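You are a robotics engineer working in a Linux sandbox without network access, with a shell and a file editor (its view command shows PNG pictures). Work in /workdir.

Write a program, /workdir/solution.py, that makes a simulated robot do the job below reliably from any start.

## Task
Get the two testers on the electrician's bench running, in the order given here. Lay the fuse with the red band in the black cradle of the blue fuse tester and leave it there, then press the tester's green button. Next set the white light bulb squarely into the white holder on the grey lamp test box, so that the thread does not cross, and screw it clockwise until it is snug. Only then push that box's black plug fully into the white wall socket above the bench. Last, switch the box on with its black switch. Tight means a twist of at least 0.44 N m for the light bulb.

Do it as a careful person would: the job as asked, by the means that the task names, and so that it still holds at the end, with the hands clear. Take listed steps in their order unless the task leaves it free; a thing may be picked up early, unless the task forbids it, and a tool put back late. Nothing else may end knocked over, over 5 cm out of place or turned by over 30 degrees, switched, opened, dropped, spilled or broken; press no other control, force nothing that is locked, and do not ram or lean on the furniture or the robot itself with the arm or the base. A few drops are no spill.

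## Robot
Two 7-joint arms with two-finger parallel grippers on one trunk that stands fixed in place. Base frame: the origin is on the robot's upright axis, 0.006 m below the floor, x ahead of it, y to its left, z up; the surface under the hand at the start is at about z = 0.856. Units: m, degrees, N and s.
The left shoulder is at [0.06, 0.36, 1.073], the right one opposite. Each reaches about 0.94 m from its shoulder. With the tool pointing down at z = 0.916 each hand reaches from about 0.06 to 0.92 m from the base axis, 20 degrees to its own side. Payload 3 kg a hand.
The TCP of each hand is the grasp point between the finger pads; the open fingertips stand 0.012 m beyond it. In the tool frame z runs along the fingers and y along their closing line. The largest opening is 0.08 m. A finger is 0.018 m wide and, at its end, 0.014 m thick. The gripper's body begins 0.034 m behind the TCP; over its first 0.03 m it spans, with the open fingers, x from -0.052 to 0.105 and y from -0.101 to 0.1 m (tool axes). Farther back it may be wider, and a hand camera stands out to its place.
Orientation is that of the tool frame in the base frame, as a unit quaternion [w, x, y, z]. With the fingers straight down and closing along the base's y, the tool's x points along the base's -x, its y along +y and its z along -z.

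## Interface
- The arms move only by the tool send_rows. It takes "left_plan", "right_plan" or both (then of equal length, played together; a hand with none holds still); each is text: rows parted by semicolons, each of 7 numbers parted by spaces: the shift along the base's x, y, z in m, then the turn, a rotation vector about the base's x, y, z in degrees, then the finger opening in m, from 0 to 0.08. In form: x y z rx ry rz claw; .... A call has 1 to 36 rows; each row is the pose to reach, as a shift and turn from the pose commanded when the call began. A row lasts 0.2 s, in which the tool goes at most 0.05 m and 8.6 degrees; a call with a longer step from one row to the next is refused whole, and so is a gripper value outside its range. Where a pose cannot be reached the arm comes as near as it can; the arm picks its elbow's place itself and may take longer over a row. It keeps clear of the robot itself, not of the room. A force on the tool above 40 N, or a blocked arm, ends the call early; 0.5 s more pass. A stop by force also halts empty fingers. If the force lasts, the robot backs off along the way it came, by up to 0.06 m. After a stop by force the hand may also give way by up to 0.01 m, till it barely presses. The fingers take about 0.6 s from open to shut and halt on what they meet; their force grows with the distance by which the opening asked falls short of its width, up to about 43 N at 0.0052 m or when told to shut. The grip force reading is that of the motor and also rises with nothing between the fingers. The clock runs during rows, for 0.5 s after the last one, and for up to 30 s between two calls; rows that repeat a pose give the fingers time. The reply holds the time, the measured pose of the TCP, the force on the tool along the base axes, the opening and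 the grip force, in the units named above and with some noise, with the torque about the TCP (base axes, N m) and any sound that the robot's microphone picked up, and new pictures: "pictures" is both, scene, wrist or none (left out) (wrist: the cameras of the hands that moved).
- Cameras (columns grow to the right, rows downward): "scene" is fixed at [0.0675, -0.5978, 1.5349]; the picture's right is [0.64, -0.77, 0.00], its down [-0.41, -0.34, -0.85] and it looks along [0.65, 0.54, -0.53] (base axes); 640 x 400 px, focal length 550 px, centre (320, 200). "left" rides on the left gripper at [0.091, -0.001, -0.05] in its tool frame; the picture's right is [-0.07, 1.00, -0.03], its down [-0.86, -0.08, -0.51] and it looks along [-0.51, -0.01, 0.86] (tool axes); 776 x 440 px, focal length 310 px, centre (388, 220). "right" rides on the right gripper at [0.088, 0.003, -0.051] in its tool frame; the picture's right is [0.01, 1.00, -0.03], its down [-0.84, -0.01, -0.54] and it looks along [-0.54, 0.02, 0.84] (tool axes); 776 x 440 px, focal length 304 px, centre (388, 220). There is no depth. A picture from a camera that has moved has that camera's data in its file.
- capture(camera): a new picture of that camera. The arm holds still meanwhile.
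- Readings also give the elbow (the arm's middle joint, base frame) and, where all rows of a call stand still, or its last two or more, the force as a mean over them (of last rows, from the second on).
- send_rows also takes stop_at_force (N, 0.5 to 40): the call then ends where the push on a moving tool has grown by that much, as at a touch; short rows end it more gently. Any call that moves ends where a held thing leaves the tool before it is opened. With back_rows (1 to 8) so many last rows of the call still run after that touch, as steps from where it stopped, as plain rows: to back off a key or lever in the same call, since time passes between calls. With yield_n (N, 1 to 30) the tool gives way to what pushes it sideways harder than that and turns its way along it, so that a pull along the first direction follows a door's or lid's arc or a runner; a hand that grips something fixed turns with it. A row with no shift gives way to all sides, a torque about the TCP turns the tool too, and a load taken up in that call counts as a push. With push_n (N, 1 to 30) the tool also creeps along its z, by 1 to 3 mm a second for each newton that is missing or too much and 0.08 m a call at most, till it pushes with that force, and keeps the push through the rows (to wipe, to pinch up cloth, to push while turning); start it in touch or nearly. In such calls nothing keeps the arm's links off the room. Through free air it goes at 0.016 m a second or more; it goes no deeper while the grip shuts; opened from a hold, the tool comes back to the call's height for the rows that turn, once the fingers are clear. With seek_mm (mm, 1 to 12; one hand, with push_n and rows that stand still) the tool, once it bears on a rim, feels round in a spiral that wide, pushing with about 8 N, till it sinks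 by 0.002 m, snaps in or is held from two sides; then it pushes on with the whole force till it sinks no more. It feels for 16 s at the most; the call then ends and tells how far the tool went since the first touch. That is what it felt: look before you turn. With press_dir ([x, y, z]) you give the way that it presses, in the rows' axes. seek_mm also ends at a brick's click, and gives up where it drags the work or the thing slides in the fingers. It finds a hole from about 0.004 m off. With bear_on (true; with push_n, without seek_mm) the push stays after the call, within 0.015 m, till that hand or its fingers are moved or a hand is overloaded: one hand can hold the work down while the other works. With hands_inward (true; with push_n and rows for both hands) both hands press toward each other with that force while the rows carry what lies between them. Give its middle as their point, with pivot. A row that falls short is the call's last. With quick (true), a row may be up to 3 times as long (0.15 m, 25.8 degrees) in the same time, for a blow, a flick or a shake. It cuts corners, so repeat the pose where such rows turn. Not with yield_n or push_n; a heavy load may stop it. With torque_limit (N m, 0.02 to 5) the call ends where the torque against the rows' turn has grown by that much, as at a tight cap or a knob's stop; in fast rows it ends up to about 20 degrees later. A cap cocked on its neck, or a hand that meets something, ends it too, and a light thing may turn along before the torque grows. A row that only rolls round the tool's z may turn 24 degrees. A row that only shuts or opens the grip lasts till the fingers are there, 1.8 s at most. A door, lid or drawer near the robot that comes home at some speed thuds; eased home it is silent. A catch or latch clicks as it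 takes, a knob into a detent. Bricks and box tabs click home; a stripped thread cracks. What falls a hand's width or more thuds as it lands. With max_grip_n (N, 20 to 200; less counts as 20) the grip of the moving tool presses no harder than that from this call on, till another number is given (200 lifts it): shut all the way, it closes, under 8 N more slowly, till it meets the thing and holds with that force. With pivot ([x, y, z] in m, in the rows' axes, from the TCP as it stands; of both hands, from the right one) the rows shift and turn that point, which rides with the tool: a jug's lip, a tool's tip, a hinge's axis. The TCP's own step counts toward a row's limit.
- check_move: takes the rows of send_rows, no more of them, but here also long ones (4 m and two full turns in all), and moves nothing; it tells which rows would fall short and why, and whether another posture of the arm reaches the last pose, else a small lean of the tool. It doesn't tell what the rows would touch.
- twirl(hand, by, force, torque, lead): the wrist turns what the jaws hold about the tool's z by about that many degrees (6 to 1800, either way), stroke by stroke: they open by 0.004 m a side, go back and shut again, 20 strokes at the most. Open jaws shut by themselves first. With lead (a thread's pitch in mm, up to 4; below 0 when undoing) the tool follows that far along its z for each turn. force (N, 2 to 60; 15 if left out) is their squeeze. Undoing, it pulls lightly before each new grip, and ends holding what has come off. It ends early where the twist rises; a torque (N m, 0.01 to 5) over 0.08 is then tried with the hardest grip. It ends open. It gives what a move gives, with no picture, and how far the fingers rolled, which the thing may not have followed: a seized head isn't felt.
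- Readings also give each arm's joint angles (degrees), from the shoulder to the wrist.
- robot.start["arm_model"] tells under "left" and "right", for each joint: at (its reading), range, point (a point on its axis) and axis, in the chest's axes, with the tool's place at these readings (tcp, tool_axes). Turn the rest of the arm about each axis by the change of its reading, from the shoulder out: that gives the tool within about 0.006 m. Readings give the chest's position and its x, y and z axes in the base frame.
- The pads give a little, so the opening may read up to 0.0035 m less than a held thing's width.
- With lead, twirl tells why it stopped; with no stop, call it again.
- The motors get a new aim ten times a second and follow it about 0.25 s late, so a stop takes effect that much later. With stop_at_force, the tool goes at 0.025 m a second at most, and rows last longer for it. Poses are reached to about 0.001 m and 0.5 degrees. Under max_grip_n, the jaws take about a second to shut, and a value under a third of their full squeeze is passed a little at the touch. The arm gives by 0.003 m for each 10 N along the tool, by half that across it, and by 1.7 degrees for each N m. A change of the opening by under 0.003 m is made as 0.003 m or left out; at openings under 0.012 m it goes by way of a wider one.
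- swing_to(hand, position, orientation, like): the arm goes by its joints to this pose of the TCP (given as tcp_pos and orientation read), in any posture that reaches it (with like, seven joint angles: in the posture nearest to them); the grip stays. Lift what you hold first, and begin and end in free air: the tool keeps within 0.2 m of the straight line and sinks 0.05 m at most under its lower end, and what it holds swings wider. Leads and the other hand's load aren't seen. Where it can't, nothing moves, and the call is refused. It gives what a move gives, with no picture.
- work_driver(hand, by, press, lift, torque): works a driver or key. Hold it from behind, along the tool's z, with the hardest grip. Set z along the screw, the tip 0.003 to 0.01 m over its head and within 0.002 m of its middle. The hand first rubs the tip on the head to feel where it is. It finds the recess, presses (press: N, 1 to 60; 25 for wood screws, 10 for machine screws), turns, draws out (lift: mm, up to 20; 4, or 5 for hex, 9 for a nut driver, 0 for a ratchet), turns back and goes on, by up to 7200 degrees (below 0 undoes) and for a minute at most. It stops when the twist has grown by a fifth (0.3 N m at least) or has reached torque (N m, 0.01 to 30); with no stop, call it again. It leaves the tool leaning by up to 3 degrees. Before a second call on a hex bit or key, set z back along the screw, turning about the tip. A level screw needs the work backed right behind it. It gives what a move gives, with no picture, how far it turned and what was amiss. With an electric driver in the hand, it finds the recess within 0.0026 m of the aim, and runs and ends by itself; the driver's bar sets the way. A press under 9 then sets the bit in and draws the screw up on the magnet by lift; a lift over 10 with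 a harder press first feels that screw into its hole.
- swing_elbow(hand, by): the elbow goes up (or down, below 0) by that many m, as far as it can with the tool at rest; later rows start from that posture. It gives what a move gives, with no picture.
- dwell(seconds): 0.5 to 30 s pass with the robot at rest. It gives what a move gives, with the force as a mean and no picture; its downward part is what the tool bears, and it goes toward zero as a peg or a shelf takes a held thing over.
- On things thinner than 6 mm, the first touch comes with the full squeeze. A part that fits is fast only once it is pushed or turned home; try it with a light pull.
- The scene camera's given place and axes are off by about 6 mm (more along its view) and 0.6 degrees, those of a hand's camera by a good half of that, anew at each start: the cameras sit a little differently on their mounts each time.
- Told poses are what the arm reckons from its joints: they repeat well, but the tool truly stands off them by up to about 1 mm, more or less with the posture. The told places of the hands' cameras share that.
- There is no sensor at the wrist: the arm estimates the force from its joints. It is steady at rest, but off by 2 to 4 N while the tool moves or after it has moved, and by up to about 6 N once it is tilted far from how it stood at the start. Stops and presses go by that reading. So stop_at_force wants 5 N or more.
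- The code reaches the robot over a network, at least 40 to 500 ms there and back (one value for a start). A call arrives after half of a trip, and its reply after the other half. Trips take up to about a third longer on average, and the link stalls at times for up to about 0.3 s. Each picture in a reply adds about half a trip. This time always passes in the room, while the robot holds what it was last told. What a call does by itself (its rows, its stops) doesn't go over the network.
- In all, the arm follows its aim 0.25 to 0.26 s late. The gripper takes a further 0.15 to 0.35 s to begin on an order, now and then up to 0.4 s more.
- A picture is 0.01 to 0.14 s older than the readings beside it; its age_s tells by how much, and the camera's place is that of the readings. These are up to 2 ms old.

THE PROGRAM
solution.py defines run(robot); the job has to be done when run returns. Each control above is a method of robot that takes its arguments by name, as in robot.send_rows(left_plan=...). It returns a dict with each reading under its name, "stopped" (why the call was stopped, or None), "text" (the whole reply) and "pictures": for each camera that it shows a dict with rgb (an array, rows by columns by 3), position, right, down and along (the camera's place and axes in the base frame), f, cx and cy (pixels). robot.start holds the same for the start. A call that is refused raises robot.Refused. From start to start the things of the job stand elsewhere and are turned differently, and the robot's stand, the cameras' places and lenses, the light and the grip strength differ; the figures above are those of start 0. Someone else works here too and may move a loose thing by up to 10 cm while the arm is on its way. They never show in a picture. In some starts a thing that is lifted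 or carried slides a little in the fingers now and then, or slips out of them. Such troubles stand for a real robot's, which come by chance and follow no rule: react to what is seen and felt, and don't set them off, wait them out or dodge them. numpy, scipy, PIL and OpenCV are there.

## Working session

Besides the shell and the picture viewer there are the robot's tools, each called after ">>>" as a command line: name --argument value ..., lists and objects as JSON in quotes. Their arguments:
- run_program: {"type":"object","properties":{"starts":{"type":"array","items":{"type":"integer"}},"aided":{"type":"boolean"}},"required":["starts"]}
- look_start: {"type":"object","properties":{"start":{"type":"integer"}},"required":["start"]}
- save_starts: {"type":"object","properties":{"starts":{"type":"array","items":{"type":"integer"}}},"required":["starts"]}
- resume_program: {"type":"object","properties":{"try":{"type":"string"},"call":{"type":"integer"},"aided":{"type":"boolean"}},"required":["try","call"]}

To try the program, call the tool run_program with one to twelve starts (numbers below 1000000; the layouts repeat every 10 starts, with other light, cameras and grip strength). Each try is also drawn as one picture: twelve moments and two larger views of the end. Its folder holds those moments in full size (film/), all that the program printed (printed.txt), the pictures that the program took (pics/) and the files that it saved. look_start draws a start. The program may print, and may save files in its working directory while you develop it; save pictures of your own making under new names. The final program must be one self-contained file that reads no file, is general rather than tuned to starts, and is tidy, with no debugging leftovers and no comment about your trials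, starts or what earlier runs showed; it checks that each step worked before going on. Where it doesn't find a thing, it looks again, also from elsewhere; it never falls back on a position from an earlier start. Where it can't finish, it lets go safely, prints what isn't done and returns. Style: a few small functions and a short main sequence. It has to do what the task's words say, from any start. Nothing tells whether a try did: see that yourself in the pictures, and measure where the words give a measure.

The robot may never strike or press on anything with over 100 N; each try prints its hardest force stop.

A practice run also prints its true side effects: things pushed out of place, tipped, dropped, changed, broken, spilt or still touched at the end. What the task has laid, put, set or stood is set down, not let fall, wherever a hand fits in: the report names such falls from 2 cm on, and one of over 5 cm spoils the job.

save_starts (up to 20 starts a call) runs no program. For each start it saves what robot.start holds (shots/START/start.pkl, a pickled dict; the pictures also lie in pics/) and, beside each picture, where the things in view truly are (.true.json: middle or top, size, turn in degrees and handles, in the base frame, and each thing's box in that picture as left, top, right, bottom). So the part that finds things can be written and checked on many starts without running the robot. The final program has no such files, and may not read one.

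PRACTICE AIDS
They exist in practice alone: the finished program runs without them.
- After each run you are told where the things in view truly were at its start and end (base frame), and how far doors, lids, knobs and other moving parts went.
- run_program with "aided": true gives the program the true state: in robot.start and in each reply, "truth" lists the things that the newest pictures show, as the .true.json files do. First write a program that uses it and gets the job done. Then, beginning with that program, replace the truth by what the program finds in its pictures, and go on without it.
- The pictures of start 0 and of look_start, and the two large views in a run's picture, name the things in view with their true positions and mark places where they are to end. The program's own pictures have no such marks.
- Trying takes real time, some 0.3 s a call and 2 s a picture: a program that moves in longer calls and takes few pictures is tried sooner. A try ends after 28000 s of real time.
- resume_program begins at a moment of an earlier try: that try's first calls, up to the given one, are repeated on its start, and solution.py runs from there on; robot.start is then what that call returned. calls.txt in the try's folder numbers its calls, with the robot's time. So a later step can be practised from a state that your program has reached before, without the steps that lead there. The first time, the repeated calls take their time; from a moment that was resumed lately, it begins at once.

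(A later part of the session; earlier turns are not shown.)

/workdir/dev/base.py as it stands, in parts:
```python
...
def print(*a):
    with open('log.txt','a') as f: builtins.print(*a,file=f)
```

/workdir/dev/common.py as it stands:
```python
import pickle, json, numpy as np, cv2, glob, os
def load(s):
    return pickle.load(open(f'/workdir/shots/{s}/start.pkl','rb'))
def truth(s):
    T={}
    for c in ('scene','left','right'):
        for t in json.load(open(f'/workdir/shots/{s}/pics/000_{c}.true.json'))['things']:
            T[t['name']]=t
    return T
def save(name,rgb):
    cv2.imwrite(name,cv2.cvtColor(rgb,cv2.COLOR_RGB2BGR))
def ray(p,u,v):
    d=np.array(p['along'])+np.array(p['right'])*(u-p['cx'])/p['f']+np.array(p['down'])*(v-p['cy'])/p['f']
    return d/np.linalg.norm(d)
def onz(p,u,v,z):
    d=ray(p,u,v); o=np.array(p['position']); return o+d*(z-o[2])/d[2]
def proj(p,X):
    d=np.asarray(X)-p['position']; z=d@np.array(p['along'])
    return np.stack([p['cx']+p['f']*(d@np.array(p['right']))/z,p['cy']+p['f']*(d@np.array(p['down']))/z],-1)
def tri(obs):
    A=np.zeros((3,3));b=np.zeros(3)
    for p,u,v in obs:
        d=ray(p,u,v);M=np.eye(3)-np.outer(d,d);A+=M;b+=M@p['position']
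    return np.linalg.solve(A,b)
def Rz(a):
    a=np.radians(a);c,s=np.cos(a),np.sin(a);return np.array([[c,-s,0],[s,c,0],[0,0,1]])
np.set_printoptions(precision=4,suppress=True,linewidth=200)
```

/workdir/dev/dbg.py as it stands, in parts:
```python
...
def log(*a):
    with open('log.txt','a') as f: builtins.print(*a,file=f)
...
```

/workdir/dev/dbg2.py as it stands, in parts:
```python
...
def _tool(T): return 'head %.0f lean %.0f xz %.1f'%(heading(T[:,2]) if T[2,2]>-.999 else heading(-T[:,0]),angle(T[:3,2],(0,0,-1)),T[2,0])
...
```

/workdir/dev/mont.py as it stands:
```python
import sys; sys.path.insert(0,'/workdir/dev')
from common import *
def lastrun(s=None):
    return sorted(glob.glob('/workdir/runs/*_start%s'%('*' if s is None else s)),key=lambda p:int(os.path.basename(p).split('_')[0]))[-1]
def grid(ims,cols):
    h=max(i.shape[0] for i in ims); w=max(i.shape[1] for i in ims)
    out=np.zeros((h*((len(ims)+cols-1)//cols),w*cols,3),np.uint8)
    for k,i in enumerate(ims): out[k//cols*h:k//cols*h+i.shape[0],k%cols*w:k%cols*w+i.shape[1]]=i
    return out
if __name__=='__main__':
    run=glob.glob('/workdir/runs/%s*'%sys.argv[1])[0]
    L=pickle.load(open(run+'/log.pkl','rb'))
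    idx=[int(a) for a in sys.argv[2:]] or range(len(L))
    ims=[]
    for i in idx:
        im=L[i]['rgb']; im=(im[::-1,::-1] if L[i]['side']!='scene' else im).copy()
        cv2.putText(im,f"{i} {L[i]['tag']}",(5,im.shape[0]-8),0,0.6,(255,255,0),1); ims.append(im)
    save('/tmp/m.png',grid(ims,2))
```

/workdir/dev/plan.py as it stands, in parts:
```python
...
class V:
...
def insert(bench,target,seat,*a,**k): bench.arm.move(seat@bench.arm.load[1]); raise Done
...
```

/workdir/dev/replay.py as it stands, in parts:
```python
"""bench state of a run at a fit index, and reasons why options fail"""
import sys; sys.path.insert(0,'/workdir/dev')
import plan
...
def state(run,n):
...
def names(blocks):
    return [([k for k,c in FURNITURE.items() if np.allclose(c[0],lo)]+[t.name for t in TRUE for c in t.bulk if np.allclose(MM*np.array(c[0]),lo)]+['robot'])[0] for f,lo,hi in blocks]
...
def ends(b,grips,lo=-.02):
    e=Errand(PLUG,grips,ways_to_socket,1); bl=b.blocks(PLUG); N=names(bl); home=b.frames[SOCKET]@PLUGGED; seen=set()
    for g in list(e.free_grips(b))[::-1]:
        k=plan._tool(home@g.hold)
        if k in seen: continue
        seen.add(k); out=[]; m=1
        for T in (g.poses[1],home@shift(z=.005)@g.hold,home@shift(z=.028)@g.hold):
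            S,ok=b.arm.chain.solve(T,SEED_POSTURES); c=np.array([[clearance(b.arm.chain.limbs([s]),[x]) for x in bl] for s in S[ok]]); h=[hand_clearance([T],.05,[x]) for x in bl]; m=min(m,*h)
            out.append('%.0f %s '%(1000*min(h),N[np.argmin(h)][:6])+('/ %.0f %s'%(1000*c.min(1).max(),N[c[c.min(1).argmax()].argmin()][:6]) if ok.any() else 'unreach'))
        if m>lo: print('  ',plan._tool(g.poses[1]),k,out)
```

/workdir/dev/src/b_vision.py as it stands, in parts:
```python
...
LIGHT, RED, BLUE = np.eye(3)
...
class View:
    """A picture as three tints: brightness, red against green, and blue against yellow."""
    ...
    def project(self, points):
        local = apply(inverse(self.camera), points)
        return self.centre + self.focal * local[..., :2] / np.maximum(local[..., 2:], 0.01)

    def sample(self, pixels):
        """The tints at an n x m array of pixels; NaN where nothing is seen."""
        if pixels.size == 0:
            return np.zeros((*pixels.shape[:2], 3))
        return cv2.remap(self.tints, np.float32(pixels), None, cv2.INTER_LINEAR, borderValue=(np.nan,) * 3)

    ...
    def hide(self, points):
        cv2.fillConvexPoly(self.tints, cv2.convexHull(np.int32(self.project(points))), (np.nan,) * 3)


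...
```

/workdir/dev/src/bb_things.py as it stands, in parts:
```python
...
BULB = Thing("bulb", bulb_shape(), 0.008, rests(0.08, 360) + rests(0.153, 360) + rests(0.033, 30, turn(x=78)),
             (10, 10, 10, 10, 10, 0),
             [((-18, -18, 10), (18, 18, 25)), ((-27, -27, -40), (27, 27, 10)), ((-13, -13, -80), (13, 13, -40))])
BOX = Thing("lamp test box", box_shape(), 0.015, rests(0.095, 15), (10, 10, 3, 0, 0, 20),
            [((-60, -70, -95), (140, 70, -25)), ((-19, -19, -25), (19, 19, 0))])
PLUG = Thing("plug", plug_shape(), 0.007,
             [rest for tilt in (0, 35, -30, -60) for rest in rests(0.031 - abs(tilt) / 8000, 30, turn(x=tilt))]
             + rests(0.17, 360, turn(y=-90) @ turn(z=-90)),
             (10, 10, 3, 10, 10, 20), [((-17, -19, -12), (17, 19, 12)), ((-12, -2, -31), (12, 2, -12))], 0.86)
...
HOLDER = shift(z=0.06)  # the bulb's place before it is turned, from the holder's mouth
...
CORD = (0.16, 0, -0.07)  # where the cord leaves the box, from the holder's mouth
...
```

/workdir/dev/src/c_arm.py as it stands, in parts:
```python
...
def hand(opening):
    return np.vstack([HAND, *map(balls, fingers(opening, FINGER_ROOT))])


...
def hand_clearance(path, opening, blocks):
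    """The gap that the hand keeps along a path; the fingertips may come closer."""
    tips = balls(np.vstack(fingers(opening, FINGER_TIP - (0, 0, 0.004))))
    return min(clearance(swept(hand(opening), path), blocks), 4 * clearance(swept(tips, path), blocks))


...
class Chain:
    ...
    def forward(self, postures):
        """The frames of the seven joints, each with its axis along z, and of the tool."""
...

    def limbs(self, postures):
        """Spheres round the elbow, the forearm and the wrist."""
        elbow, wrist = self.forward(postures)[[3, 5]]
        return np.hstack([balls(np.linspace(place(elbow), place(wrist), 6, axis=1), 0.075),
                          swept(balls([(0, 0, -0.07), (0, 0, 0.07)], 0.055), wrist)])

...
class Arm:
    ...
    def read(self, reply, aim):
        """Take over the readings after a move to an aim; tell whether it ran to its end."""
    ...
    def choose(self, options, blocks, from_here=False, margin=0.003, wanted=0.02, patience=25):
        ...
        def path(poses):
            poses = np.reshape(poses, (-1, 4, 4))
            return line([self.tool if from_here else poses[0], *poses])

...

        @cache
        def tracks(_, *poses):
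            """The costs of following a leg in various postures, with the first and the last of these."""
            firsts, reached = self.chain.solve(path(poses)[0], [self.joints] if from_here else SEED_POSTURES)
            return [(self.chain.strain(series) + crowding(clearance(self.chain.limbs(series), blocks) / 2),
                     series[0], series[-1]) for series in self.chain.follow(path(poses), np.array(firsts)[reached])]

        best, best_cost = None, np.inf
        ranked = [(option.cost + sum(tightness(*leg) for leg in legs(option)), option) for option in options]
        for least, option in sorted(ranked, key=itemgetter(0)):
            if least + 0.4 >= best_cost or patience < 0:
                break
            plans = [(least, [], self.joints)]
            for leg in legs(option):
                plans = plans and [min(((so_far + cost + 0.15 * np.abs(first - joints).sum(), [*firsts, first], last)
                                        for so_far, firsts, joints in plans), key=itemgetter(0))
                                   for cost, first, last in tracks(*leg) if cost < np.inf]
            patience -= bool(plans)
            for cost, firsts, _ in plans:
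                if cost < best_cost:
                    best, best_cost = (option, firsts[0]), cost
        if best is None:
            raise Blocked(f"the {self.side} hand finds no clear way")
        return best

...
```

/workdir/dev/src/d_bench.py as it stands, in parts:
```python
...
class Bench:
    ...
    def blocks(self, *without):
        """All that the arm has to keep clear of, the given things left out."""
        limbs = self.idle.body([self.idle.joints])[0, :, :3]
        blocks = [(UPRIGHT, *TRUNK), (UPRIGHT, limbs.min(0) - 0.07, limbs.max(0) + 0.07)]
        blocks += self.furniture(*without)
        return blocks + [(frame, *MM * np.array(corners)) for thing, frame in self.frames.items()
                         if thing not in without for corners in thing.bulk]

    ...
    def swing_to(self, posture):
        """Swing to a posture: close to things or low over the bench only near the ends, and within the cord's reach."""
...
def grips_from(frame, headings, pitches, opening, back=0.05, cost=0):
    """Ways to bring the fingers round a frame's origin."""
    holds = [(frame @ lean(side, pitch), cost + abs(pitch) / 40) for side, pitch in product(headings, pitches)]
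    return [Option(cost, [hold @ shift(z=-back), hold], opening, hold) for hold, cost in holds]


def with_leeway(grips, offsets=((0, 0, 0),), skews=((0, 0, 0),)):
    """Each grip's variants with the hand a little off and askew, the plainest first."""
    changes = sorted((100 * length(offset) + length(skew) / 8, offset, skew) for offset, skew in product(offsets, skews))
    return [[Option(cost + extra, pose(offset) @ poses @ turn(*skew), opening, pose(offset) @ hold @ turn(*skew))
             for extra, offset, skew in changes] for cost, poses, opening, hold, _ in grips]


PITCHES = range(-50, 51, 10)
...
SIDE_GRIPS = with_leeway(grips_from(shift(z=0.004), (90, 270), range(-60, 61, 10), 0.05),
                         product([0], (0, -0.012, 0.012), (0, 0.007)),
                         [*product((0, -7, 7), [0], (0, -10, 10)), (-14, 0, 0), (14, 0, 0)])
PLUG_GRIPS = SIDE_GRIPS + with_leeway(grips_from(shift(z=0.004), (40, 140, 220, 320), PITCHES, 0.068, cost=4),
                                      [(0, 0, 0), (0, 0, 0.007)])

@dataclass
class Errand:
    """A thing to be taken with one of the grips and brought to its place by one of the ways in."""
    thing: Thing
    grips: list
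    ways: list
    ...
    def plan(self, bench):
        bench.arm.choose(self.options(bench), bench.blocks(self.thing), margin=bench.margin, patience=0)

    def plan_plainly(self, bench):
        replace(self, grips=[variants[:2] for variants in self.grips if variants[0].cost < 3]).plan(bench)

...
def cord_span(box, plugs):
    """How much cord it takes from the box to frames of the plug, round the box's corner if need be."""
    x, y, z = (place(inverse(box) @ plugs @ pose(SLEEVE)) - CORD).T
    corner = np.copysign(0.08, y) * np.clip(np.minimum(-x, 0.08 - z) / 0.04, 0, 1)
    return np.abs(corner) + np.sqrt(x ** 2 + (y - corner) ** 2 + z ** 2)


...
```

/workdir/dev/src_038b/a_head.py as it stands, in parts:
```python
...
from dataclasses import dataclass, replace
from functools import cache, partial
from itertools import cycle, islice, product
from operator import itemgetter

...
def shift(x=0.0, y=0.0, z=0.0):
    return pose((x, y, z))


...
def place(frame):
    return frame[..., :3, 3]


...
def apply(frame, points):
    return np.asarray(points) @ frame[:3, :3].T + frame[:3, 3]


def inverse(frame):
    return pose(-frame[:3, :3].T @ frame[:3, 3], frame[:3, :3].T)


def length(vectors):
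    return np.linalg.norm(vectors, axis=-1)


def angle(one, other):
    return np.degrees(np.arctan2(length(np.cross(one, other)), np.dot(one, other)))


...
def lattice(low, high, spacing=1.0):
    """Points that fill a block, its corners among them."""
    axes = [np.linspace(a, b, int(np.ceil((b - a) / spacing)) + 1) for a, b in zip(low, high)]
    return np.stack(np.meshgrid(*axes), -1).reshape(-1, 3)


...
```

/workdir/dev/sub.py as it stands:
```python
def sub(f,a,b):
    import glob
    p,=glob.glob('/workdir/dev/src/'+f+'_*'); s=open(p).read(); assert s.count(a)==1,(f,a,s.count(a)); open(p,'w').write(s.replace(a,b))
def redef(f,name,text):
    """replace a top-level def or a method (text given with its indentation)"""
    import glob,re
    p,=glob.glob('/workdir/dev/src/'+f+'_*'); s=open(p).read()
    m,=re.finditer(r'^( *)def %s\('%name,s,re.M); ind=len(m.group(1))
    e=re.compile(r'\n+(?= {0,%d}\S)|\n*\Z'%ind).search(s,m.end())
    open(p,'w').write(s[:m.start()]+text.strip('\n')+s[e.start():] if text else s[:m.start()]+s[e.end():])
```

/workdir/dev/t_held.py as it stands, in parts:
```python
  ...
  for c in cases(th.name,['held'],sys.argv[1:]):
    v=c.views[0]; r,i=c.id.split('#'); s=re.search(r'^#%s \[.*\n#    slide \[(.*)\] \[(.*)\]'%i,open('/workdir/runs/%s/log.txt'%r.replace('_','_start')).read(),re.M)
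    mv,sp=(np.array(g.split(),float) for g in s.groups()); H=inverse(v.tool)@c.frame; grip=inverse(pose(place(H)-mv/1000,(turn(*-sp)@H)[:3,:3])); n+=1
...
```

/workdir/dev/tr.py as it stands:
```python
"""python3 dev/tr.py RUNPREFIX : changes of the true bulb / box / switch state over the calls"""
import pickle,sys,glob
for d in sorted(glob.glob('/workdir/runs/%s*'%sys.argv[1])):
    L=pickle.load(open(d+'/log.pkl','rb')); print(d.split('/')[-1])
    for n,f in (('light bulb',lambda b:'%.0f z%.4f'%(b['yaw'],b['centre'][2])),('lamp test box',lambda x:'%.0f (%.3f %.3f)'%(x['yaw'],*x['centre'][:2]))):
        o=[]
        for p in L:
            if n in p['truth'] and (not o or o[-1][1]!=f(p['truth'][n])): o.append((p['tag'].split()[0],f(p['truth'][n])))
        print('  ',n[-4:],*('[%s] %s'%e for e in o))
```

```bash
cd /workdir && cat > dev/way.py <<'EOF'
"""python3 dev/way.py RUN_startN first last : tool path in the ground frame"""
import sys,re; sys.path.insert(0,'/workdir/dev')
from replay import *
b,F=state(sys.argv[1],999)
for l in open(glob.glob('/workdir/runs/%s/log.txt'%sys.argv[1])[0]):
    m=re.match(r'[.!](\d+) (s\w+) . t (\S+) (\[.*?\]) F (\[.*?\]) M .* w (\S+) q (\[.*?\]) (.*)',l)
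    if m and int(sys.argv[2])<=int(m[1])<=int(sys.argv[3]): print(m[1],m[2][:2],m[3],*apply(inverse(b.ground),eval(m[4])).round(3),'F%.0f'%length(eval(m[5])),m[6],m[7].replace(' ',''),m[8][:8])
EOF
for s in 1 4 8; do python3 dev/tr.py 040_start$s | tail -n +3| cut -c1-130 | grep -i box | head -8; done; python3 dev/way.py 040_start1 114 126;  python3 dev/way.py 040_start4 114 126
```

```text
    box [0] -107 (0.752 -0.110) [104] -106 (0.752 -0.112) [125] -103 (0.709 -0.240) [140] -88 (0.731 -0.127) [281] -116 (0.742 -0.
    box [0] -136 (0.839 -0.032) [104] -145 (0.835 -0.028) [125] -105 (0.856 -0.250) [129] -100 (0.861 -0.251) [131] -102 (0.855 -0
    box [0] 8 (0.782 -0.413) [84] 8 (0.781 -0.413) [112] 23 (0.796 -0.369)
114 se 216.7 -0.028 0.068 0.036 F2 0.0679 [14,42,-17,98,-39,9,63]  {'stop_
115 se 218.5 -0.028 0.068 0.035 F2 0.0538 [15,42,-18,98,-39,9,64]    
116 se 219.7 -0.028 0.068 0.047 F1 0.0538 [15,41,-17,98,-39,10,62]    
118 sw 221.5 -0.033 0.049 0.052 F2 0.0538 [14,40,-17,98,-47,16,47] dq 0.6  
119 sw 222.7 -0.044 0.056 0.056 F2 0.0538 [17,38,-18,98,-56,22,29] dq 0.6  
120 sw 224.0 -0.051 0.069 0.067 F3 0.0538 [19,37,-16,99,-68,30,5] dq 0.3  
121 sw 225.4 -0.058 0.026 0.069 F4 0.0538 [19,37,-17,100,-80,39,-21] dq 0.8  
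122 sw 226.8 -0.059 -0.011 0.088 F3 0.0538 [20,37,-19,101,-92,48,-46] dq 0.7  
123 sw 228.2 -0.053 -0.037 0.126 F10 0.0538 [19,36,-18,101,-102,56,-71] dq 3.0  
124 sw 230.0 -0.047 -0.029 0.151 F4 0.0538 [19,35,-16,100,-103,60,-94] dq 12.6 
126 sw 231.9 -0.052 -0.014 0.124 F4 0.0538 [18,35,-16,100,-95,54,-73] dq 0.3  
114 se 265.2 -0.029 0.061 0.033 F3 0.0679 [8,65,-3,53,1,39,48]  {'stop_
115 se 267.3 -0.03 0.061 0.033 F4 0.0539 [8,65,-3,53,1,39,48]    
116 se 268.9 -0.03 0.061 0.044 F1 0.0539 [8,64,-3,53,1,40,48]    
118 sw 271.9 -0.037 0.056 0.047 F4 0.0539 [9,61,-3,59,-17,37,26] dq 1.4  
119 sw 273.5 -0.045 0.059 0.051 F3 0.0539 [8,58,-1,65,-36,35,5] dq 1.3  
120 sw 275.2 -0.053 0.073 0.055 F4 0.0536 [8,54,2,70,-57,33,-14] dq 1.1  
121 sw 277.0 -0.046 0.039 0.083 F6 0.0536 [8,52,-2,72,-70,28,-39] dq 1.9  
122 sw 278.7 -0.045 0.006 0.109 F4 0.0536 [5,50,-3,74,-86,25,-64] dq 1.2  
123 sw 280.4 -0.05 -0.023 0.127 F6 0.0536 [3,48,-4,75,-101,21,-87] dq 1.5  
124 sw 282.0 -0.043 -0.0 0.176 F6 0.0536 [3,45,-3,74,-112,18,-110] dq 4.4  
126 se 284.3 -0.041 -0.003 0.172 F10 0.0536 [3,45,-3,73,-111,18,-111]    
```

```bash
cd /workdir && ls runs/040_start4/film; grep -E "picture" runs/040_start4/log.txt | sed -n '21,28p' | tr '\n' ' '; grep -E "^.(10[0-9]|110|117|125) picture" runs/040_start1/log.txt | tr '\n' ' '; sed -n 1,30p dev/pics.py | head -20
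```

```text
00_0s.png
01_42s.png
02_61s.png
03_91s.png
04_117s.png
05_151s.png
06_189s.png
07_242s.png
08_300s.png
09_380s.png
10_448s.png
11_546s.png
.125 picture 23 .129 picture 24 .131 picture 25 .135 picture 26 .137 picture 27 .141 picture 28 .143 picture 29 .147 picture 30 .104 picture 18 .108 picture 19 .110 picture 20 .117 picture 22 .125 picture 23 """python3 dev/pics.py RUN pic.. (fN = first picture of fit N) -> /tmp/m.png, upright, small"""
import sys; sys.path.insert(0,'/workdir/dev')
from mont import *
ims=[]
for a in sys.argv[1:]:
    if 'start' in a: d=glob.glob('/workdir/runs/%s*'%a)[0]; L=pickle.load(open(d+'/log.pkl','rb')); F=pickle.load(open(d+'/fits.pkl','rb')); continue
    for k in ([k for k,c in F[int(a[1:])][3]] if a[0]=='f' else [int(a)]):
        im=L[k]['rgb']; im=cv2.resize(im[::-1,::-1] if L[k]['down'][2]>0 or (abs(L[k]['down'][2])<.3 and L[k]['down'][0]>0) else im,(466,264),interpolation=cv2.INTER_AREA)
        cv2.putText(im,f"{a} p{k} {L[k]['tag']}",(5,255),0,0.5,(255,255,0),1); ims.append(im)
save('/tmp/m.png',grid(ims,min(3,len(ims))))
```

```bash
cd /workdir && python3 dev/pics.py 040_start1 18 22 23 040_start4 18 22 23 040_start7 f11
```

```text
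(no output)
```

View /tmp/m.png

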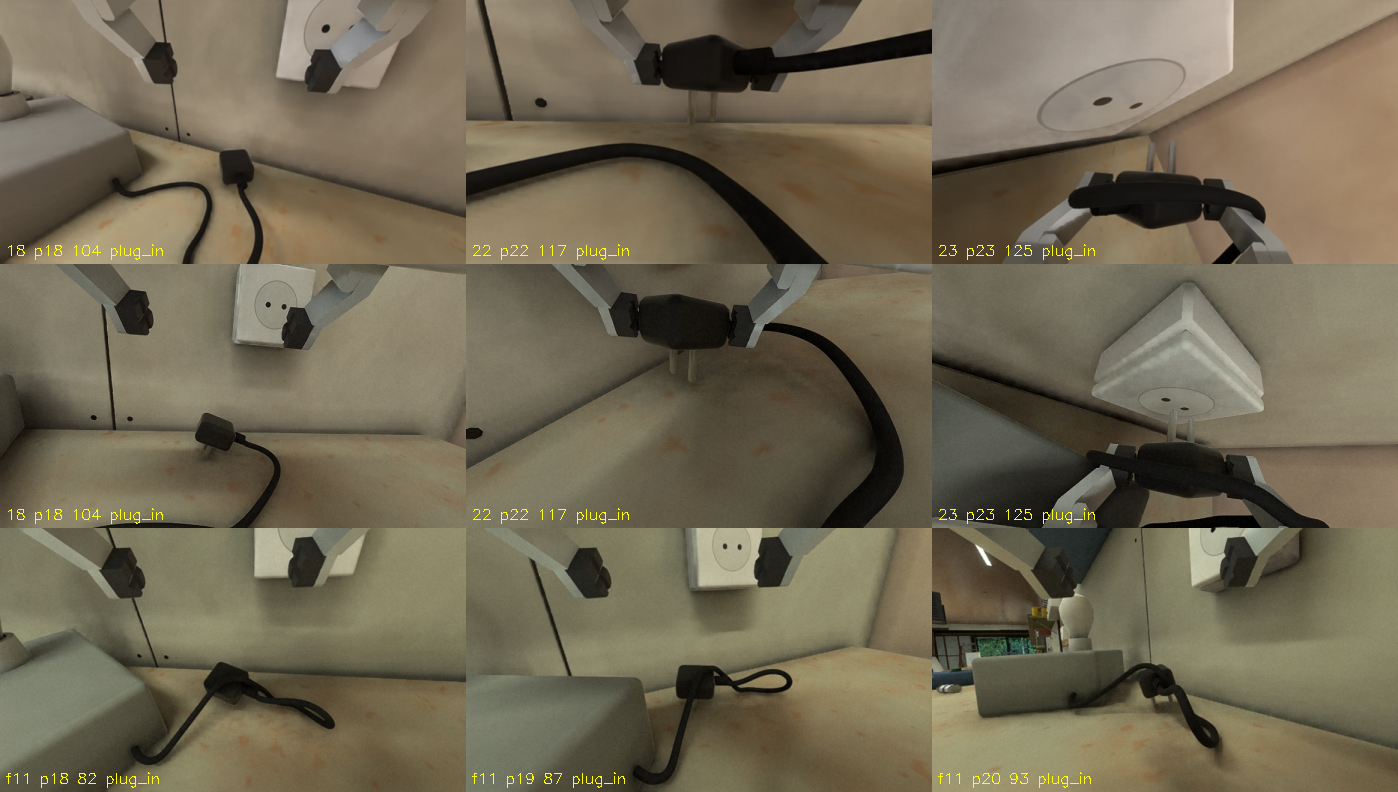

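```bash
cd /workdir && cat > /tmp/e.py <<'EOF'
import sys; sys.path.insert(0,'dev')
from sub import *
sub('c','''    def limbs(self''','''    def winding(self, posture):
        """The tool's turn as a quaternion; those of two postures point apart if it turns the long way between them."""
        axes = np.array(self.hinges)[:, :3, 2]
        return reduce(mul, Rotation.from_rotvec(axes * (posture - self.zero)[:, None])).as_quat()

    def limbs(self''')
sub('a','import cache, partial','import cache, partial, reduce')
sub('a','import itemgetter','import itemgetter, mul')
EOF
python3 /tmp/e.py; cat > /tmp/w.py <<'EOF'
import sys; sys.path.insert(0,'/workdir/dev')
from replay import *
for d in sorted(glob.glob('/workdir/runs/038*')+glob.glob('/workdir/runs/040*')):
    b,F=state(d.split('/')[-1],999); L=pickle.load(open(d+'/log.pkl','rb'))
    Q=[np.radians(L[V[0][0]]['reply']['right_joint angles']) for k,n,f,V in F if k=='held' and n=='plug'][:2]
    if len(Q)>1: print(d[-10:],'%.2f'%np.dot(*map(b.arm.chain.winding,Q)),np.degrees(Q).round().astype(int).tolist())
EOF
python3 /tmp/w.py; python3 dev/way.py 040_start8 96 112 | cut -d' ' -f1,4-7 | tr '\n' ';'; python3 dev/way.py 040_start7 98 104; python3 dev/way.py 040_start7 123 128;  grep -E "^.(9[4-9]|10[0-6]|12[0-9]) picture" runs/040_start7/log.txt | tr '\n' ' '; python3 dev/pics.py 040_start7 21 22 23 26 27 28; grep -l "switch_on" runs/*start{7,17,27,37,123457}/log.txt 2>/dev/null | tr '\n' ' '
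```

```text
038_start0 0.35 [[-9, 34, 7, 98, 20, 44, -79], [-3, 46, 1, 86, -21, -18, -164]]
038_start3 0.08 [[-33, 22, -1, 117, 59, 41, -97], [-79, 38, 52, 112, -61, -4, -159]]
038_start6 0.69 [[-15, 32, -1, 104, 57, 42, 72], [-19, 31, 1, 118, 138, 92, -36]]
038_start8 0.20 [[35, 63, -42, 72, 81, 26, 109], [-34, 42, 25, 88, -73, 1, 48]]
038_start9 0.36 [[-17, 46, 2, 83, 60, 58, 61], [-4, 24, 8, 111, 9, 6, -14]]
040_start1 -0.26 [[15, 41, -17, 98, -39, 10, 62], [19, 35, -16, 100, -103, 60, -94]]
040_start4 -0.58 [[8, 64, -3, 53, 1, 40, 48], [3, 45, -3, 74, -112, 18, -110]]
040_start8 0.15 [[35, 63, -42, 72, 80, 26, 109], [-48, 50, 46, 90, -53, 8, 9]]
96 -0.012 0.188 0.054 F1;98 -0.012 0.187 0.073 F2;99 -0.013 0.164 0.105 F2;100 -0.021 0.146 0.119 F4;101 -0.033 0.174 0.148 F3;102 -0.064 0.237 0.189 F7;103 -0.067 0.249 0.166 F4;104 -0.073 0.249 0.171 F3;105 -0.066 0.146 0.173 F6;106 -0.03 0.105 0.235 F3;107 -0.023 0.066 0.264 F3;108 -0.034 0.014 0.248 F4;109 -0.045 -0.003 0.206 F3;110 -0.051 -0.012 0.183 F3;111 -0.051 -0.001 0.158 F2;98 sw 201.7 -0.064 0.022 0.063 F2 0.08 [-6,54,6,72,72,42,60] dq 1.5  
99 se 203.7 -0.064 0.022 0.064 F2 0.05 [-6,54,6,72,72,42,60]    
101 se 209.7 -0.041 0.057 0.036 F2 0.05 [-3,61,6,63,70,40,63]  {'stop_
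102 se 211.9 -0.041 0.056 0.036 F3 0.0099 [-3,61,7,63,70,40,63]    
103 se 213.1 -0.041 0.058 0.048 F2 0.0099 [-3,60,6,64,70,40,64]    
123 se 244.1 -0.052 0.085 0.082 F1 0.05 [12,54,-2,66,-40,40,-43]    
125 se 250.0 -0.033 0.068 0.043 F7 0.0503 [10,62,-1,56,-39,40,-45]  {'stop_
126 se 252.2 -0.032 0.066 0.044 F7 0.0 [10,63,-1,56,-39,40,-46]    
127 se 253.4 -0.033 0.067 0.051 F1 0.0 [10,62,-2,57,-39,40,-46]    
.100 picture 21 .104 picture 22 .124 picture 26 .128 picture 27 runs/022_start7/log.txt 
```

View /tmp/m.png

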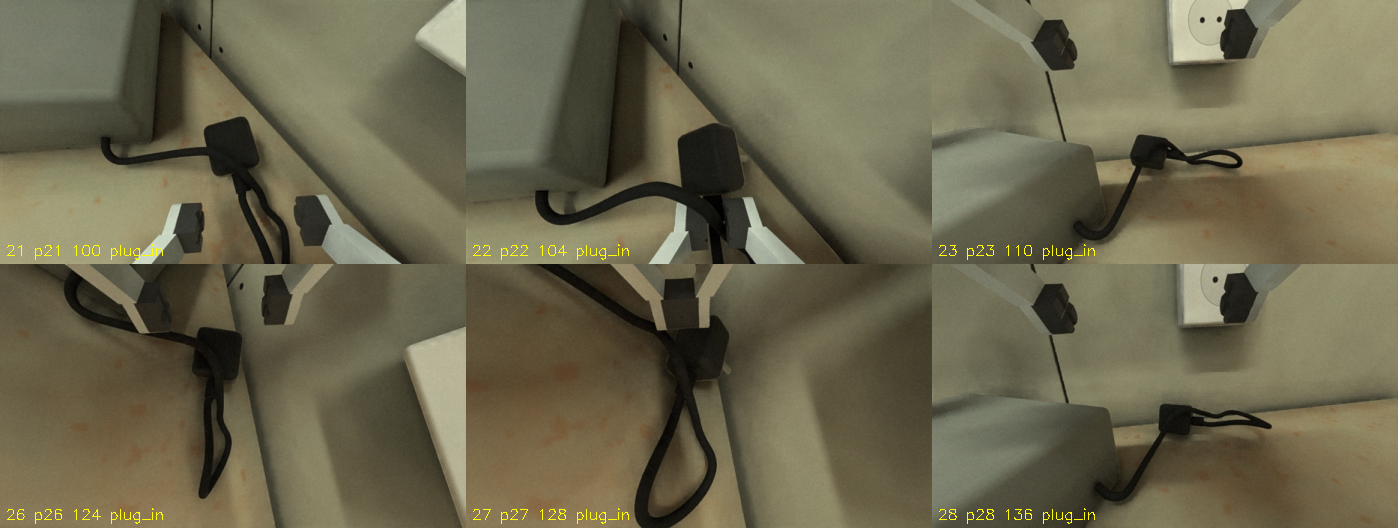

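```bash
cd /workdir && for d in runs/0[12][0-9]_start*7 runs/03[0-7]_start*7; do [ -f $d/log.txt ] && { echo == $d; grep -A5 -m1 -E "^#.*fit plug sup 0.[6-9].* ev 1" $d/log.txt >/dev/null; sed -n '/## plug_in\|## make_room/,$p' $d/log.txt | grep -E "chose.*open 0.0[56]|fit plug|FAILED|slide.*w 0.0[0345][^7]" | head -7 | cut -c1-120; }; done; ls shots | grep 7$; python3 - <<'EOF'
import sys; sys.path.insert(0,'/workdir/dev')
from common import *
for n in (7,17,27,37,123457):
    try: t=truth(n)['lamp test box plug']; print(n,t['centre'],t['yaw'],t.get('tilt'))
    except Exception as e: print(n,e)
EOF
```

```text
== runs/015_start7
== runs/022_start7
#20 [125] fit plug sup 0.68 ev 133 err [-0.2 -0.3 -1.7] yaw -13 tilt 9.8 (true -13 9)
# chose of 1368 cost 5.0 head -0 lean 30 xz -0.5 -> head 9 lean 21 xz -0.3 gap 12 open 0.058
#    slide [0.1 0.4 0.5] [ 0.  0. -0.] w 0.0405
# chose of 36 cost 0.1 head -1 lean 30 xz -0.5 -> head 9 lean 21 xz -0.3 gap 13 open 0.051
#23 [154] fit plug sup 0.60 ev 117 err [-0.2  0.2 -2.2] yaw -61 tilt 12.0 (true -61 12)
#25 [180] fit plug sup 0.62 ev 131 err [-0.6  0.2 -1.6] yaw -61 tilt 11.5 (true -61 12)
#    slide [-0.6  0.3  0. ] [-0.  -0.1  0. ] w 0.0581
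123457
17
27
37
7
7 [0.917, -0.258, 0.865] -13.0 9
17 [0.917, -0.258, 0.878] -13.0 9
27 [0.917, -0.258, 0.87] -13.0 9
37 [0.917, -0.258, 0.877] -13.0 9
123457 [0.917, -0.258, 0.877] -13.0 9
```

```bash
cd /workdir && cat > /tmp/e.py <<'EOF'
import sys; sys.path.insert(0,'dev')
from sub import *
sub('c','''        best, best_cost = None, np.inf
''','''        def travel(joints, goal, loaded):
            """The cost of a swing; a load is turned the short way round, or a cord would wind round the hand."""
            return np.inf if loaded and winding(*joints) @ winding(*goal) < 0 else 0.15 * np.abs(goal - joints).sum()

        best, best_cost, winding = None, np.inf, cache(self.chain.winding)
''')
sub('c','so_far + cost + 0.15 * np.abs(first - joints).sum(), [*firsts','so_far + cost + travel(joints, first, firsts or self.load), [*firsts')
sub('c','patience -= bool(plans)','patience -= best is not None and bool(plans)')
sub('c','def winding(self, posture)','def winding(self, *posture)')
sub('c','''            if least + 0.4 >= best_cost or patience < 0:''','''            if least + 0.4 >= best_cost or best and patience <= 0:''')
sub('c','patience -= best is not None and bool(plans)','patience -= bool(plans)')
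s=open('dev/replay.py').read().replace('Errand(PLUG,grips,ways_to_socket,1)','Errand(PLUG,grips,[])'); open('dev/replay.py','w').write(s)
EOF
python3 /tmp/e.py; cat > /tmp/c.py <<'EOF'
import sys; sys.path.insert(0,'/workdir/dev')
from replay import *
from mont import save,grid
ims=[]
for r,n in (('040_start7',11),('040_start1',11),('040_start4',11),('040_start8',11),('038_start3',None)):
    if n is None: n=[i for i,f in enumerate(state(r,0)[1]) if f[:2]==('confirm','plug')][0]-1
    b,F=state(r,n); L=pickle.load(open('/workdir/runs/%s/log.pkl'%r,'rb')); b.frames[BULB]=b.frames[BOX]@HOLDER
    P=b.frames[PLUG]; vs=[View(L[k],c) for k,c in F[n][3]]
    for v in vs: v.hide(apply(P,1.1*PLUG.shape.main[:,:3]))
    g=lattice((-0.05,-0.05,-0.012),(0.05,0.05,0.028),0.004); S=apply(P,g)
    light=np.array([v.sample(v.project(S)[None])[0]@LIGHT for v in vs]); c=g[np.fmax.reduce(light)<1.25]
    im=np.full((300,300,3),255,np.uint8); cv2.rectangle(im,(150-54,150-60),(150+54,150+60),(0,150,0))
    for x,y,z in c: cv2.circle(im,(int(150+3000*x),int(150-3000*y)),int(3+z*150),(int(100+z*5000),0,0),1)
    ims.append(im)
    if r[-1]=='7':
        bl=b.blocks(PLUG); N=names(bl); S=apply(P,c)
        for vv in PLUG_GRIPS[len(SIDE_GRIPS):]:
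            for o in vv[:1]:
                h=[hand_clearance(P@o.poses,o.opening,[x]) for x in bl]
                if min(h)>-.012: print(plan._tool(P@o.hold),plan._tool(o.hold),N[np.argmin(h)],'%.0f'%(1000*min(h)),end='; ')
        print(); ends(b,PLUG_GRIPS[len(SIDE_GRIPS):],-.1)
save('/tmp/m.png',grid(ims,5))
EOF
python3 /tmp/c.py
```

```text
-42/40/+0.6 -40/30/+0.5 lamp test box -4; -36/31/+0.5 -40/20/+0.3 drawer cabinet -4; -2/15/+0.1 140/0/-0.0 back wall -4; 39/13/-0.0 140/10/-0.2 back wall -8; 75/17/+0.2 140/20/+0.3 back wall -12; 39/13/+0.0 140/10/+0.2 back wall -8; -2/15/-0.1 -40/0/-0.0 back wall -4; 
```

View /tmp/m.png

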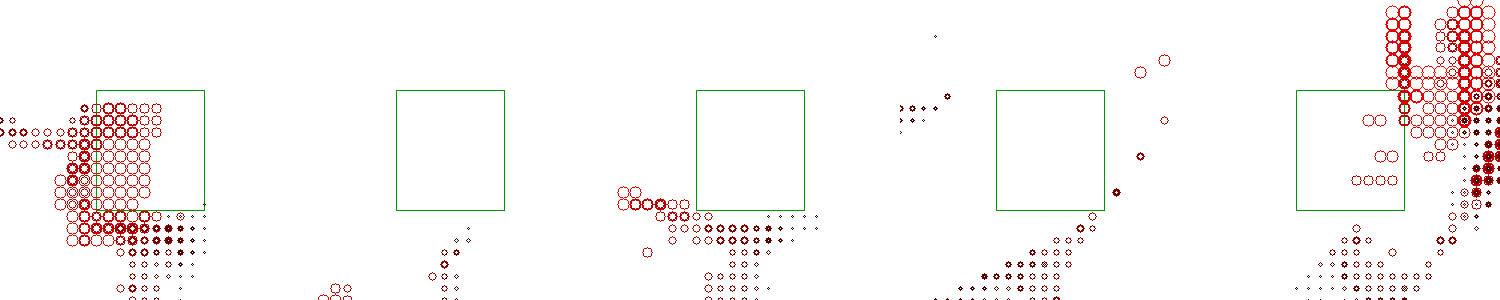

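```bash
cd /workdir && grep -n -A3 "^PLUG_GRIPS\|^END_GRIPS\|^LOOSE" dev/src_022/d_bench.py dev/src_027/d_bench.py dev/src_033/d_bench.py | cut -c1-190; python3 dev/pics.py 022_start7 f20 f21 f22 f23 f27
```

```text
dev/src_022/d_bench.py:158:PLUG_GRIPS = plug_grips(PLUG_HOLDS[:2], [0])
dev/src_022/d_bench.py-159-ALL_PLUG_GRIPS = plug_grips(PLUG_HOLDS, range(-16, 17, 8))
dev/src_022/d_bench.py-160-
dev/src_022/d_bench.py-161-
--
dev/src_027/d_bench.py:166:PLUG_GRIPS = plug_grips(PLUG_HOLDS[:2], [0])
dev/src_027/d_bench.py-167-ALL_PLUG_GRIPS = plug_grips(PLUG_HOLDS, range(-16, 17, 8))
dev/src_027/d_bench.py-168-
dev/src_027/d_bench.py-169-
--
dev/src_033/d_bench.py:167:PLUG_GRIPS = plug_grips(PLUG_HOLDS[:2], [0]) + plug_grips(PLUG_HOLDS[:1], (-14, -7, 7, 14))
dev/src_033/d_bench.py-168-ALL_PLUG_GRIPS = plug_grips(PLUG_HOLDS, range(-14, 15, 7))
dev/src_033/d_bench.py-169-
dev/src_033/d_bench.py-170-
```

View /tmp/m.png

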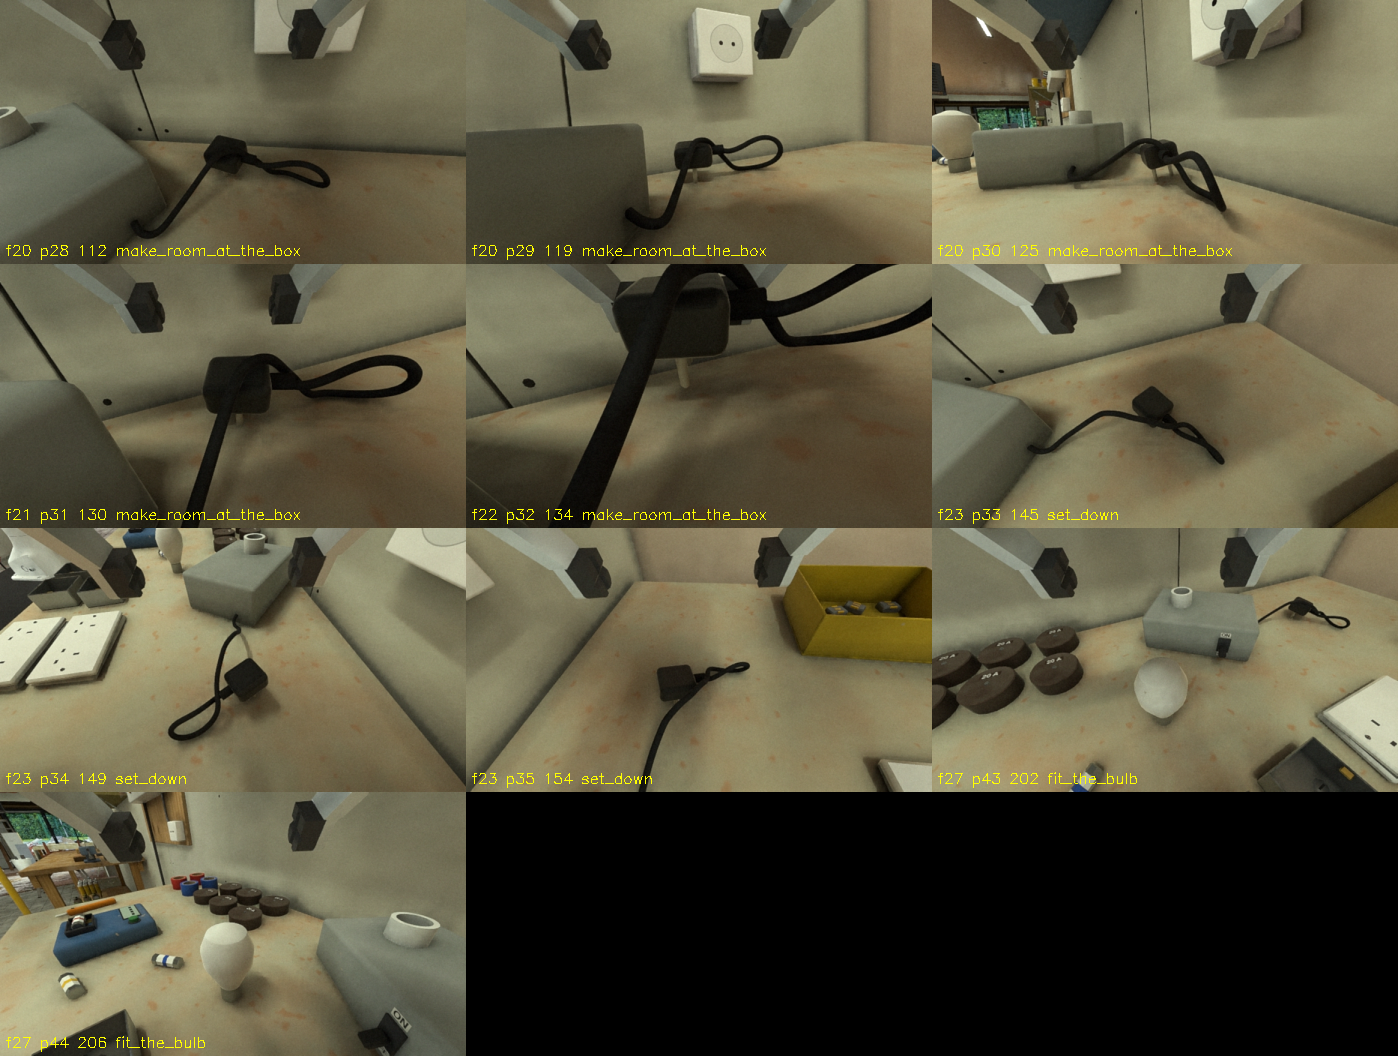

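```bash
cd /workdir && grep -B1 -A9 "^def plug_grips" dev/src_033/d_bench.py | cut -c1-170;  grep -A3 "^PLUG_HOLDS" dev/src_033/d_bench.py dev/src_022/d_bench.py -h| cut -c1-170; cat > /tmp/c.py <<'EOF'
import sys; sys.path.insert(0,'/workdir/dev')
from replay import *
from mont import save,grid
ims=[]
for r,n in (('040_start7',11),('040_start7',13),('022_start7',20),('022_start7',23),('040_start1',11),('040_start4',11),('040_start8',11),('038_start3',None),('038_start6',None),('038_start9',None),('038_start0',None),('040_start1',16)):
    if n is None: n=[i for i,f in enumerate(state(r,0)[1]) if f[:2]==('confirm','plug')][0]-1
    b,F=state(r,n); L=pickle.load(open('/workdir/runs/%s/log.pkl'%r,'rb'))
    P=b.frames[PLUG]; vs=[View(L[k],c) for k,c in F[n][3]]
    g=lattice((-0.05,-0.05,-0.012),(0.05,0.05,0.028),0.003); S=apply(P,g); own=apply(P,lattice((-.01,-.01,-.005),(.01,.01,.005),.005)); light=[]
    for v in vs:
        ref=np.nanmedian(v.sample(v.project(own)[None])[0]@LIGHT); v.hide(apply(P,1.1*PLUG.shape.main[:,:3])); light.append(v.sample(v.project(S)[None])[0]@LIGHT/ref)
    light=np.array(light); c=g[((light<1.15).sum(0)>=2)&~(light>1.15).any(0)]
    im=np.full((200,200,3),255,np.uint8); cv2.rectangle(im,(100-36,100-40),(100+36,100+40),(0,150,0)); cv2.putText(im,r+str(n),(3,12),0,.4,(0,0,0))
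    for x,y,z in c: cv2.circle(im,(int(100+2000*x),int(100-2000*y)),int(2+z*100),(int(100+z*5000),0,0),1)
    ims.append(im)
save('/tmp/m.png',grid(ims,6))
EOF
python3 /tmp/c.py
```

```text
def plug_grips(holds, rolls):
    """Ways to grip the plug; where the hand is rolled, the squeeze rolls the plug square to it."""
    return [grip._replace(poses=grip.poses @ turn(x=roll))
            for (cost, aside, headings, opening), height, roll in product(holds, (0.004, 0.011), rolls)
            for grip in grips_from(shift(aside, 0, height), headings, range(-50, 51, 10), opening,
                                   cost=cost + 100 * height + abs(roll) / 8)]


FUSE_GRIPS = (grips_from(shift(z=0.007), (0, 180), range(-50, 51, 10), 0.028)
              + grips_from(shift(z=0.007), (90, 270), range(-50, 51, 10), 0.06, cost=1))
PLUG_HOLDS = [(0, 0, (90, 270), 0.054), (3, 0, (40, 140, 220, 320), 0.068),  # by its sides or its corners
              (3, 0.016, (0, 180), 0.058), (3, -0.016, (0, 180), 0.058)]  # by its ends, beside the cord
SIDE_GRIPS = plug_grips(PLUG_HOLDS[:1], [0])
PLUG_GRIPS = plug_grips(PLUG_HOLDS[:2], [0]) + plug_grips(PLUG_HOLDS[:1], (-14, -7, 7, 14))
--
PLUG_HOLDS = [(0, 0, (90, 270), 0.054), (2, 0, (40, 140, 220, 320), 0.068),  # by its sides or its corners
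              (3, 0.016, (0, 180), 0.058), (3, -0.016, (0, 180), 0.058)]  # by its ends, beside the cord
PLUG_GRIPS = plug_grips(PLUG_HOLDS[:2], [0])
ALL_PLUG_GRIPS = plug_grips(PLUG_HOLDS, range(-16, 17, 8))
```

View /tmp/m.png

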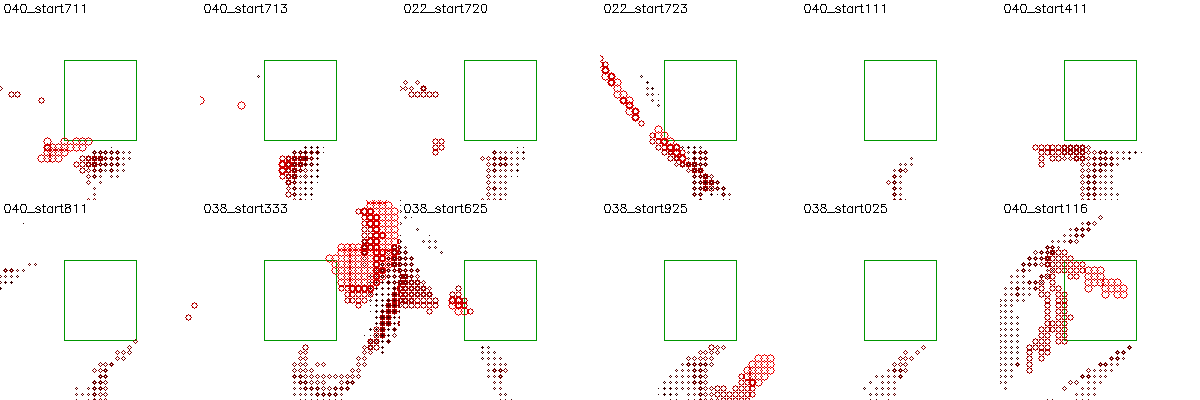

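```bash
cd /workdir && cat > /tmp/e.py <<'EOF'
import sys; sys.path.insert(0,'dev')
from sub import *
s=open('dev/src/d_bench.py').read(); a=s.index('PLUG_GRIPS = '); b=s.index('\n\n\n@dataclass\nclass Errand')
s=s[:a]+'''CORNER_GRIPS = with_leeway(grips_from(shift(z=0.004), (40, 140, 220, 320), PITCHES, 0.068, cost=2.5),
                           [(0, 0, 0), (0, 0, 0.007)])
END_GRIPS = with_leeway(grip for x in (-0.016, 0.016)  # beside the cord, with the fingertips pointing away from it
                        for grip in grips_from(shift(x, 0, 0.009), (0, 180), PITCHES, 0.056, cost=3.5)
                        if x * grip.hold[0, 2] > 0.001)
PLUG_GRIPS = SIDE_GRIPS + CORNER_GRIPS + END_GRIPS'''+s[b:]
open('dev/src/d_bench.py','w').write(s)
sub('d','(100 * length(offset) + length(skew) / 8,','((length(offset) / 0.008) ** 2 + length(skew) / 8,')
sub('d','variants[0].cost < 3]','variants[0].cost < 2]')
EOF
python3 /tmp/e.py; cat > dev/spans.py <<'EOF'
"""cord span, and gap between the straight cord and the hand's body, along the first plug carry of runs"""
import sys,re; sys.path.insert(0,'/workdir/dev')
from replay import *
for d in sorted(sum((glob.glob('/workdir/runs/%s*'%a) for a in sys.argv[1:]),[])):
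    r=d.split('/')[-1]; F=state(r,0)[1]; L=pickle.load(open(d+'/log.pkl','rb')); H=[i for i,f in enumerate(F) if f[:2]==('held','plug')]
    if len(H)<2: continue
    b,F=state(r,H[0]); grip=inverse(F[H[0]][2])@b.arm.tool; P=[L[F[h][3][0][0]] for h in H[:2]]; n0,n1=[int(p['tag'].split()[0]) for p in P]
    Q=[b.arm.joints]+[np.radians(eval(m[2])) for m in (re.match(r'[.!](\d+) swing_to.* q (\[.*?\])',l) for l in open(d+'/log.txt')) if m and n0<int(m[1])<n1]
    T=b.arm.chain.forward(np.array(Q))[7]; S=cord_span(b.frames[BOX],T@inverse(grip)); E=apply(b.frames[BOX],CORD)
    A=[angle(E-place(t),-(t@inverse(grip))[:3,1]) for t in T]
    print(r,' '.join('%.0f/%.0f'%(100*s,a) for s,a in zip(S,A)))
EOF
python3 dev/spans.py 038 040_start8;  dev/pp all 1 3 4 7 8 2| sed 's/first.*o80 [0-9]s] <L[^>]*>//'
```

```text
038_start0 23/3 22/7 22/21 22/40 24/57
038_start3 22/28 22/11 24/18 23/35 22/48 21/50
038_start6 23/108 22/122 20/108 17/69 16/56 17/46 17/43
038_start8 14/114 15/119 15/126 21/134 26/140 24/134 22/118 22/95 21/71 16/45 13/35 15/31 18/22 22/14 17/23 15/31 13/31
038_start9 20/74 18/57 17/48 16/45 17/47
040_start8 14/113 15/115 14/112 14/105 17/99 25/99 24/91 23/73 15/39 19/32 20/11 20/17 17/24 15/26 12/31
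ok  1 all  <623 r0.88 s4 d3 1s> [c4.5 -7/24/+0.3>-17/109/+0.9 gap8/7 o50 0s] <L186 r1.00 s6 d9 1s> [c0.0 -17/40/+0.6>-17/4/+0.1 gap14 o30 0s] calls 92 12s
ok  3 all  [c3.0 40/44/-0.6>-11/60/+0.9 gap8/32 o50 0s] <L104 r1.00 s5 d4 0s> [c3.5 -4/40/-0.6>-9/40/-0.6 gap23 o80 1s] slide -5deg [-0.019  0.006] [c1.5 59/43/+0.6>8/15/+0.1 gap11 o30 0s] calls 126 17s
ok  4 all  [c3.5 6/30/-0.4>-21/40/-0.6 gap17/11 o68 0s] <L70 r1.00 s5 d2 0s> put plug [-0.11  0.04] 14 [c1.0 -71/40/+0.6>5/50/-0.8 gap16/30 o50 1s] <984 r0.78 s6 d5 2s> <L149 r1.00 s4 d5 0s> <402 r0.88 s3 d4 0s> [c0.2 -46/50/+0.8>-46/14/+0.2 gap12 o30 0s] calls 103 20s
ok  7 all  [c4.2 -13/40/-0.6>17/30/-0.5 gap12/36 o56 0s] <L35 r1.00 s4 d3 0s> put plug [-0.11 -0.02] 12 [c0.5 -73/20/+0.3>5/70/-0.9 gap13/36 o50 1s] <L126 r1.00 s4 d4 0s> [c0.1 -27/45/+0.7>-27/9/+0.2 gap17 o30 0s] calls 103 18s
ok  2 all  [c3.0 79/20/-0.3>10/77/+0.6 gap39/8 o68 0s] <L560 r1.00 s8 d7 2s> <538 r0.88 s4 d9 3s> [c0.0 -88/40/+0.6>-88/4/+0.1 gap14 o30 0s] <541 r0.88 s6 d5 1s> calls 86 15s
ok  8 all  <1837 r0.61 s5 d5 5s> [c5.5 12/41/+0.6>7/50/-0.8 gap7/17 o50 0s] <L2944 r0.48 s10 d8 15s> [c2.5 68/0/-0.0>63/0/-0.0 gap37 o80 1s] slide -5deg [-0.019 -0.006] [c1.8 76/52/+0.8>50/20/+0.2 gap9 o30 0s] calls 111 40s
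```

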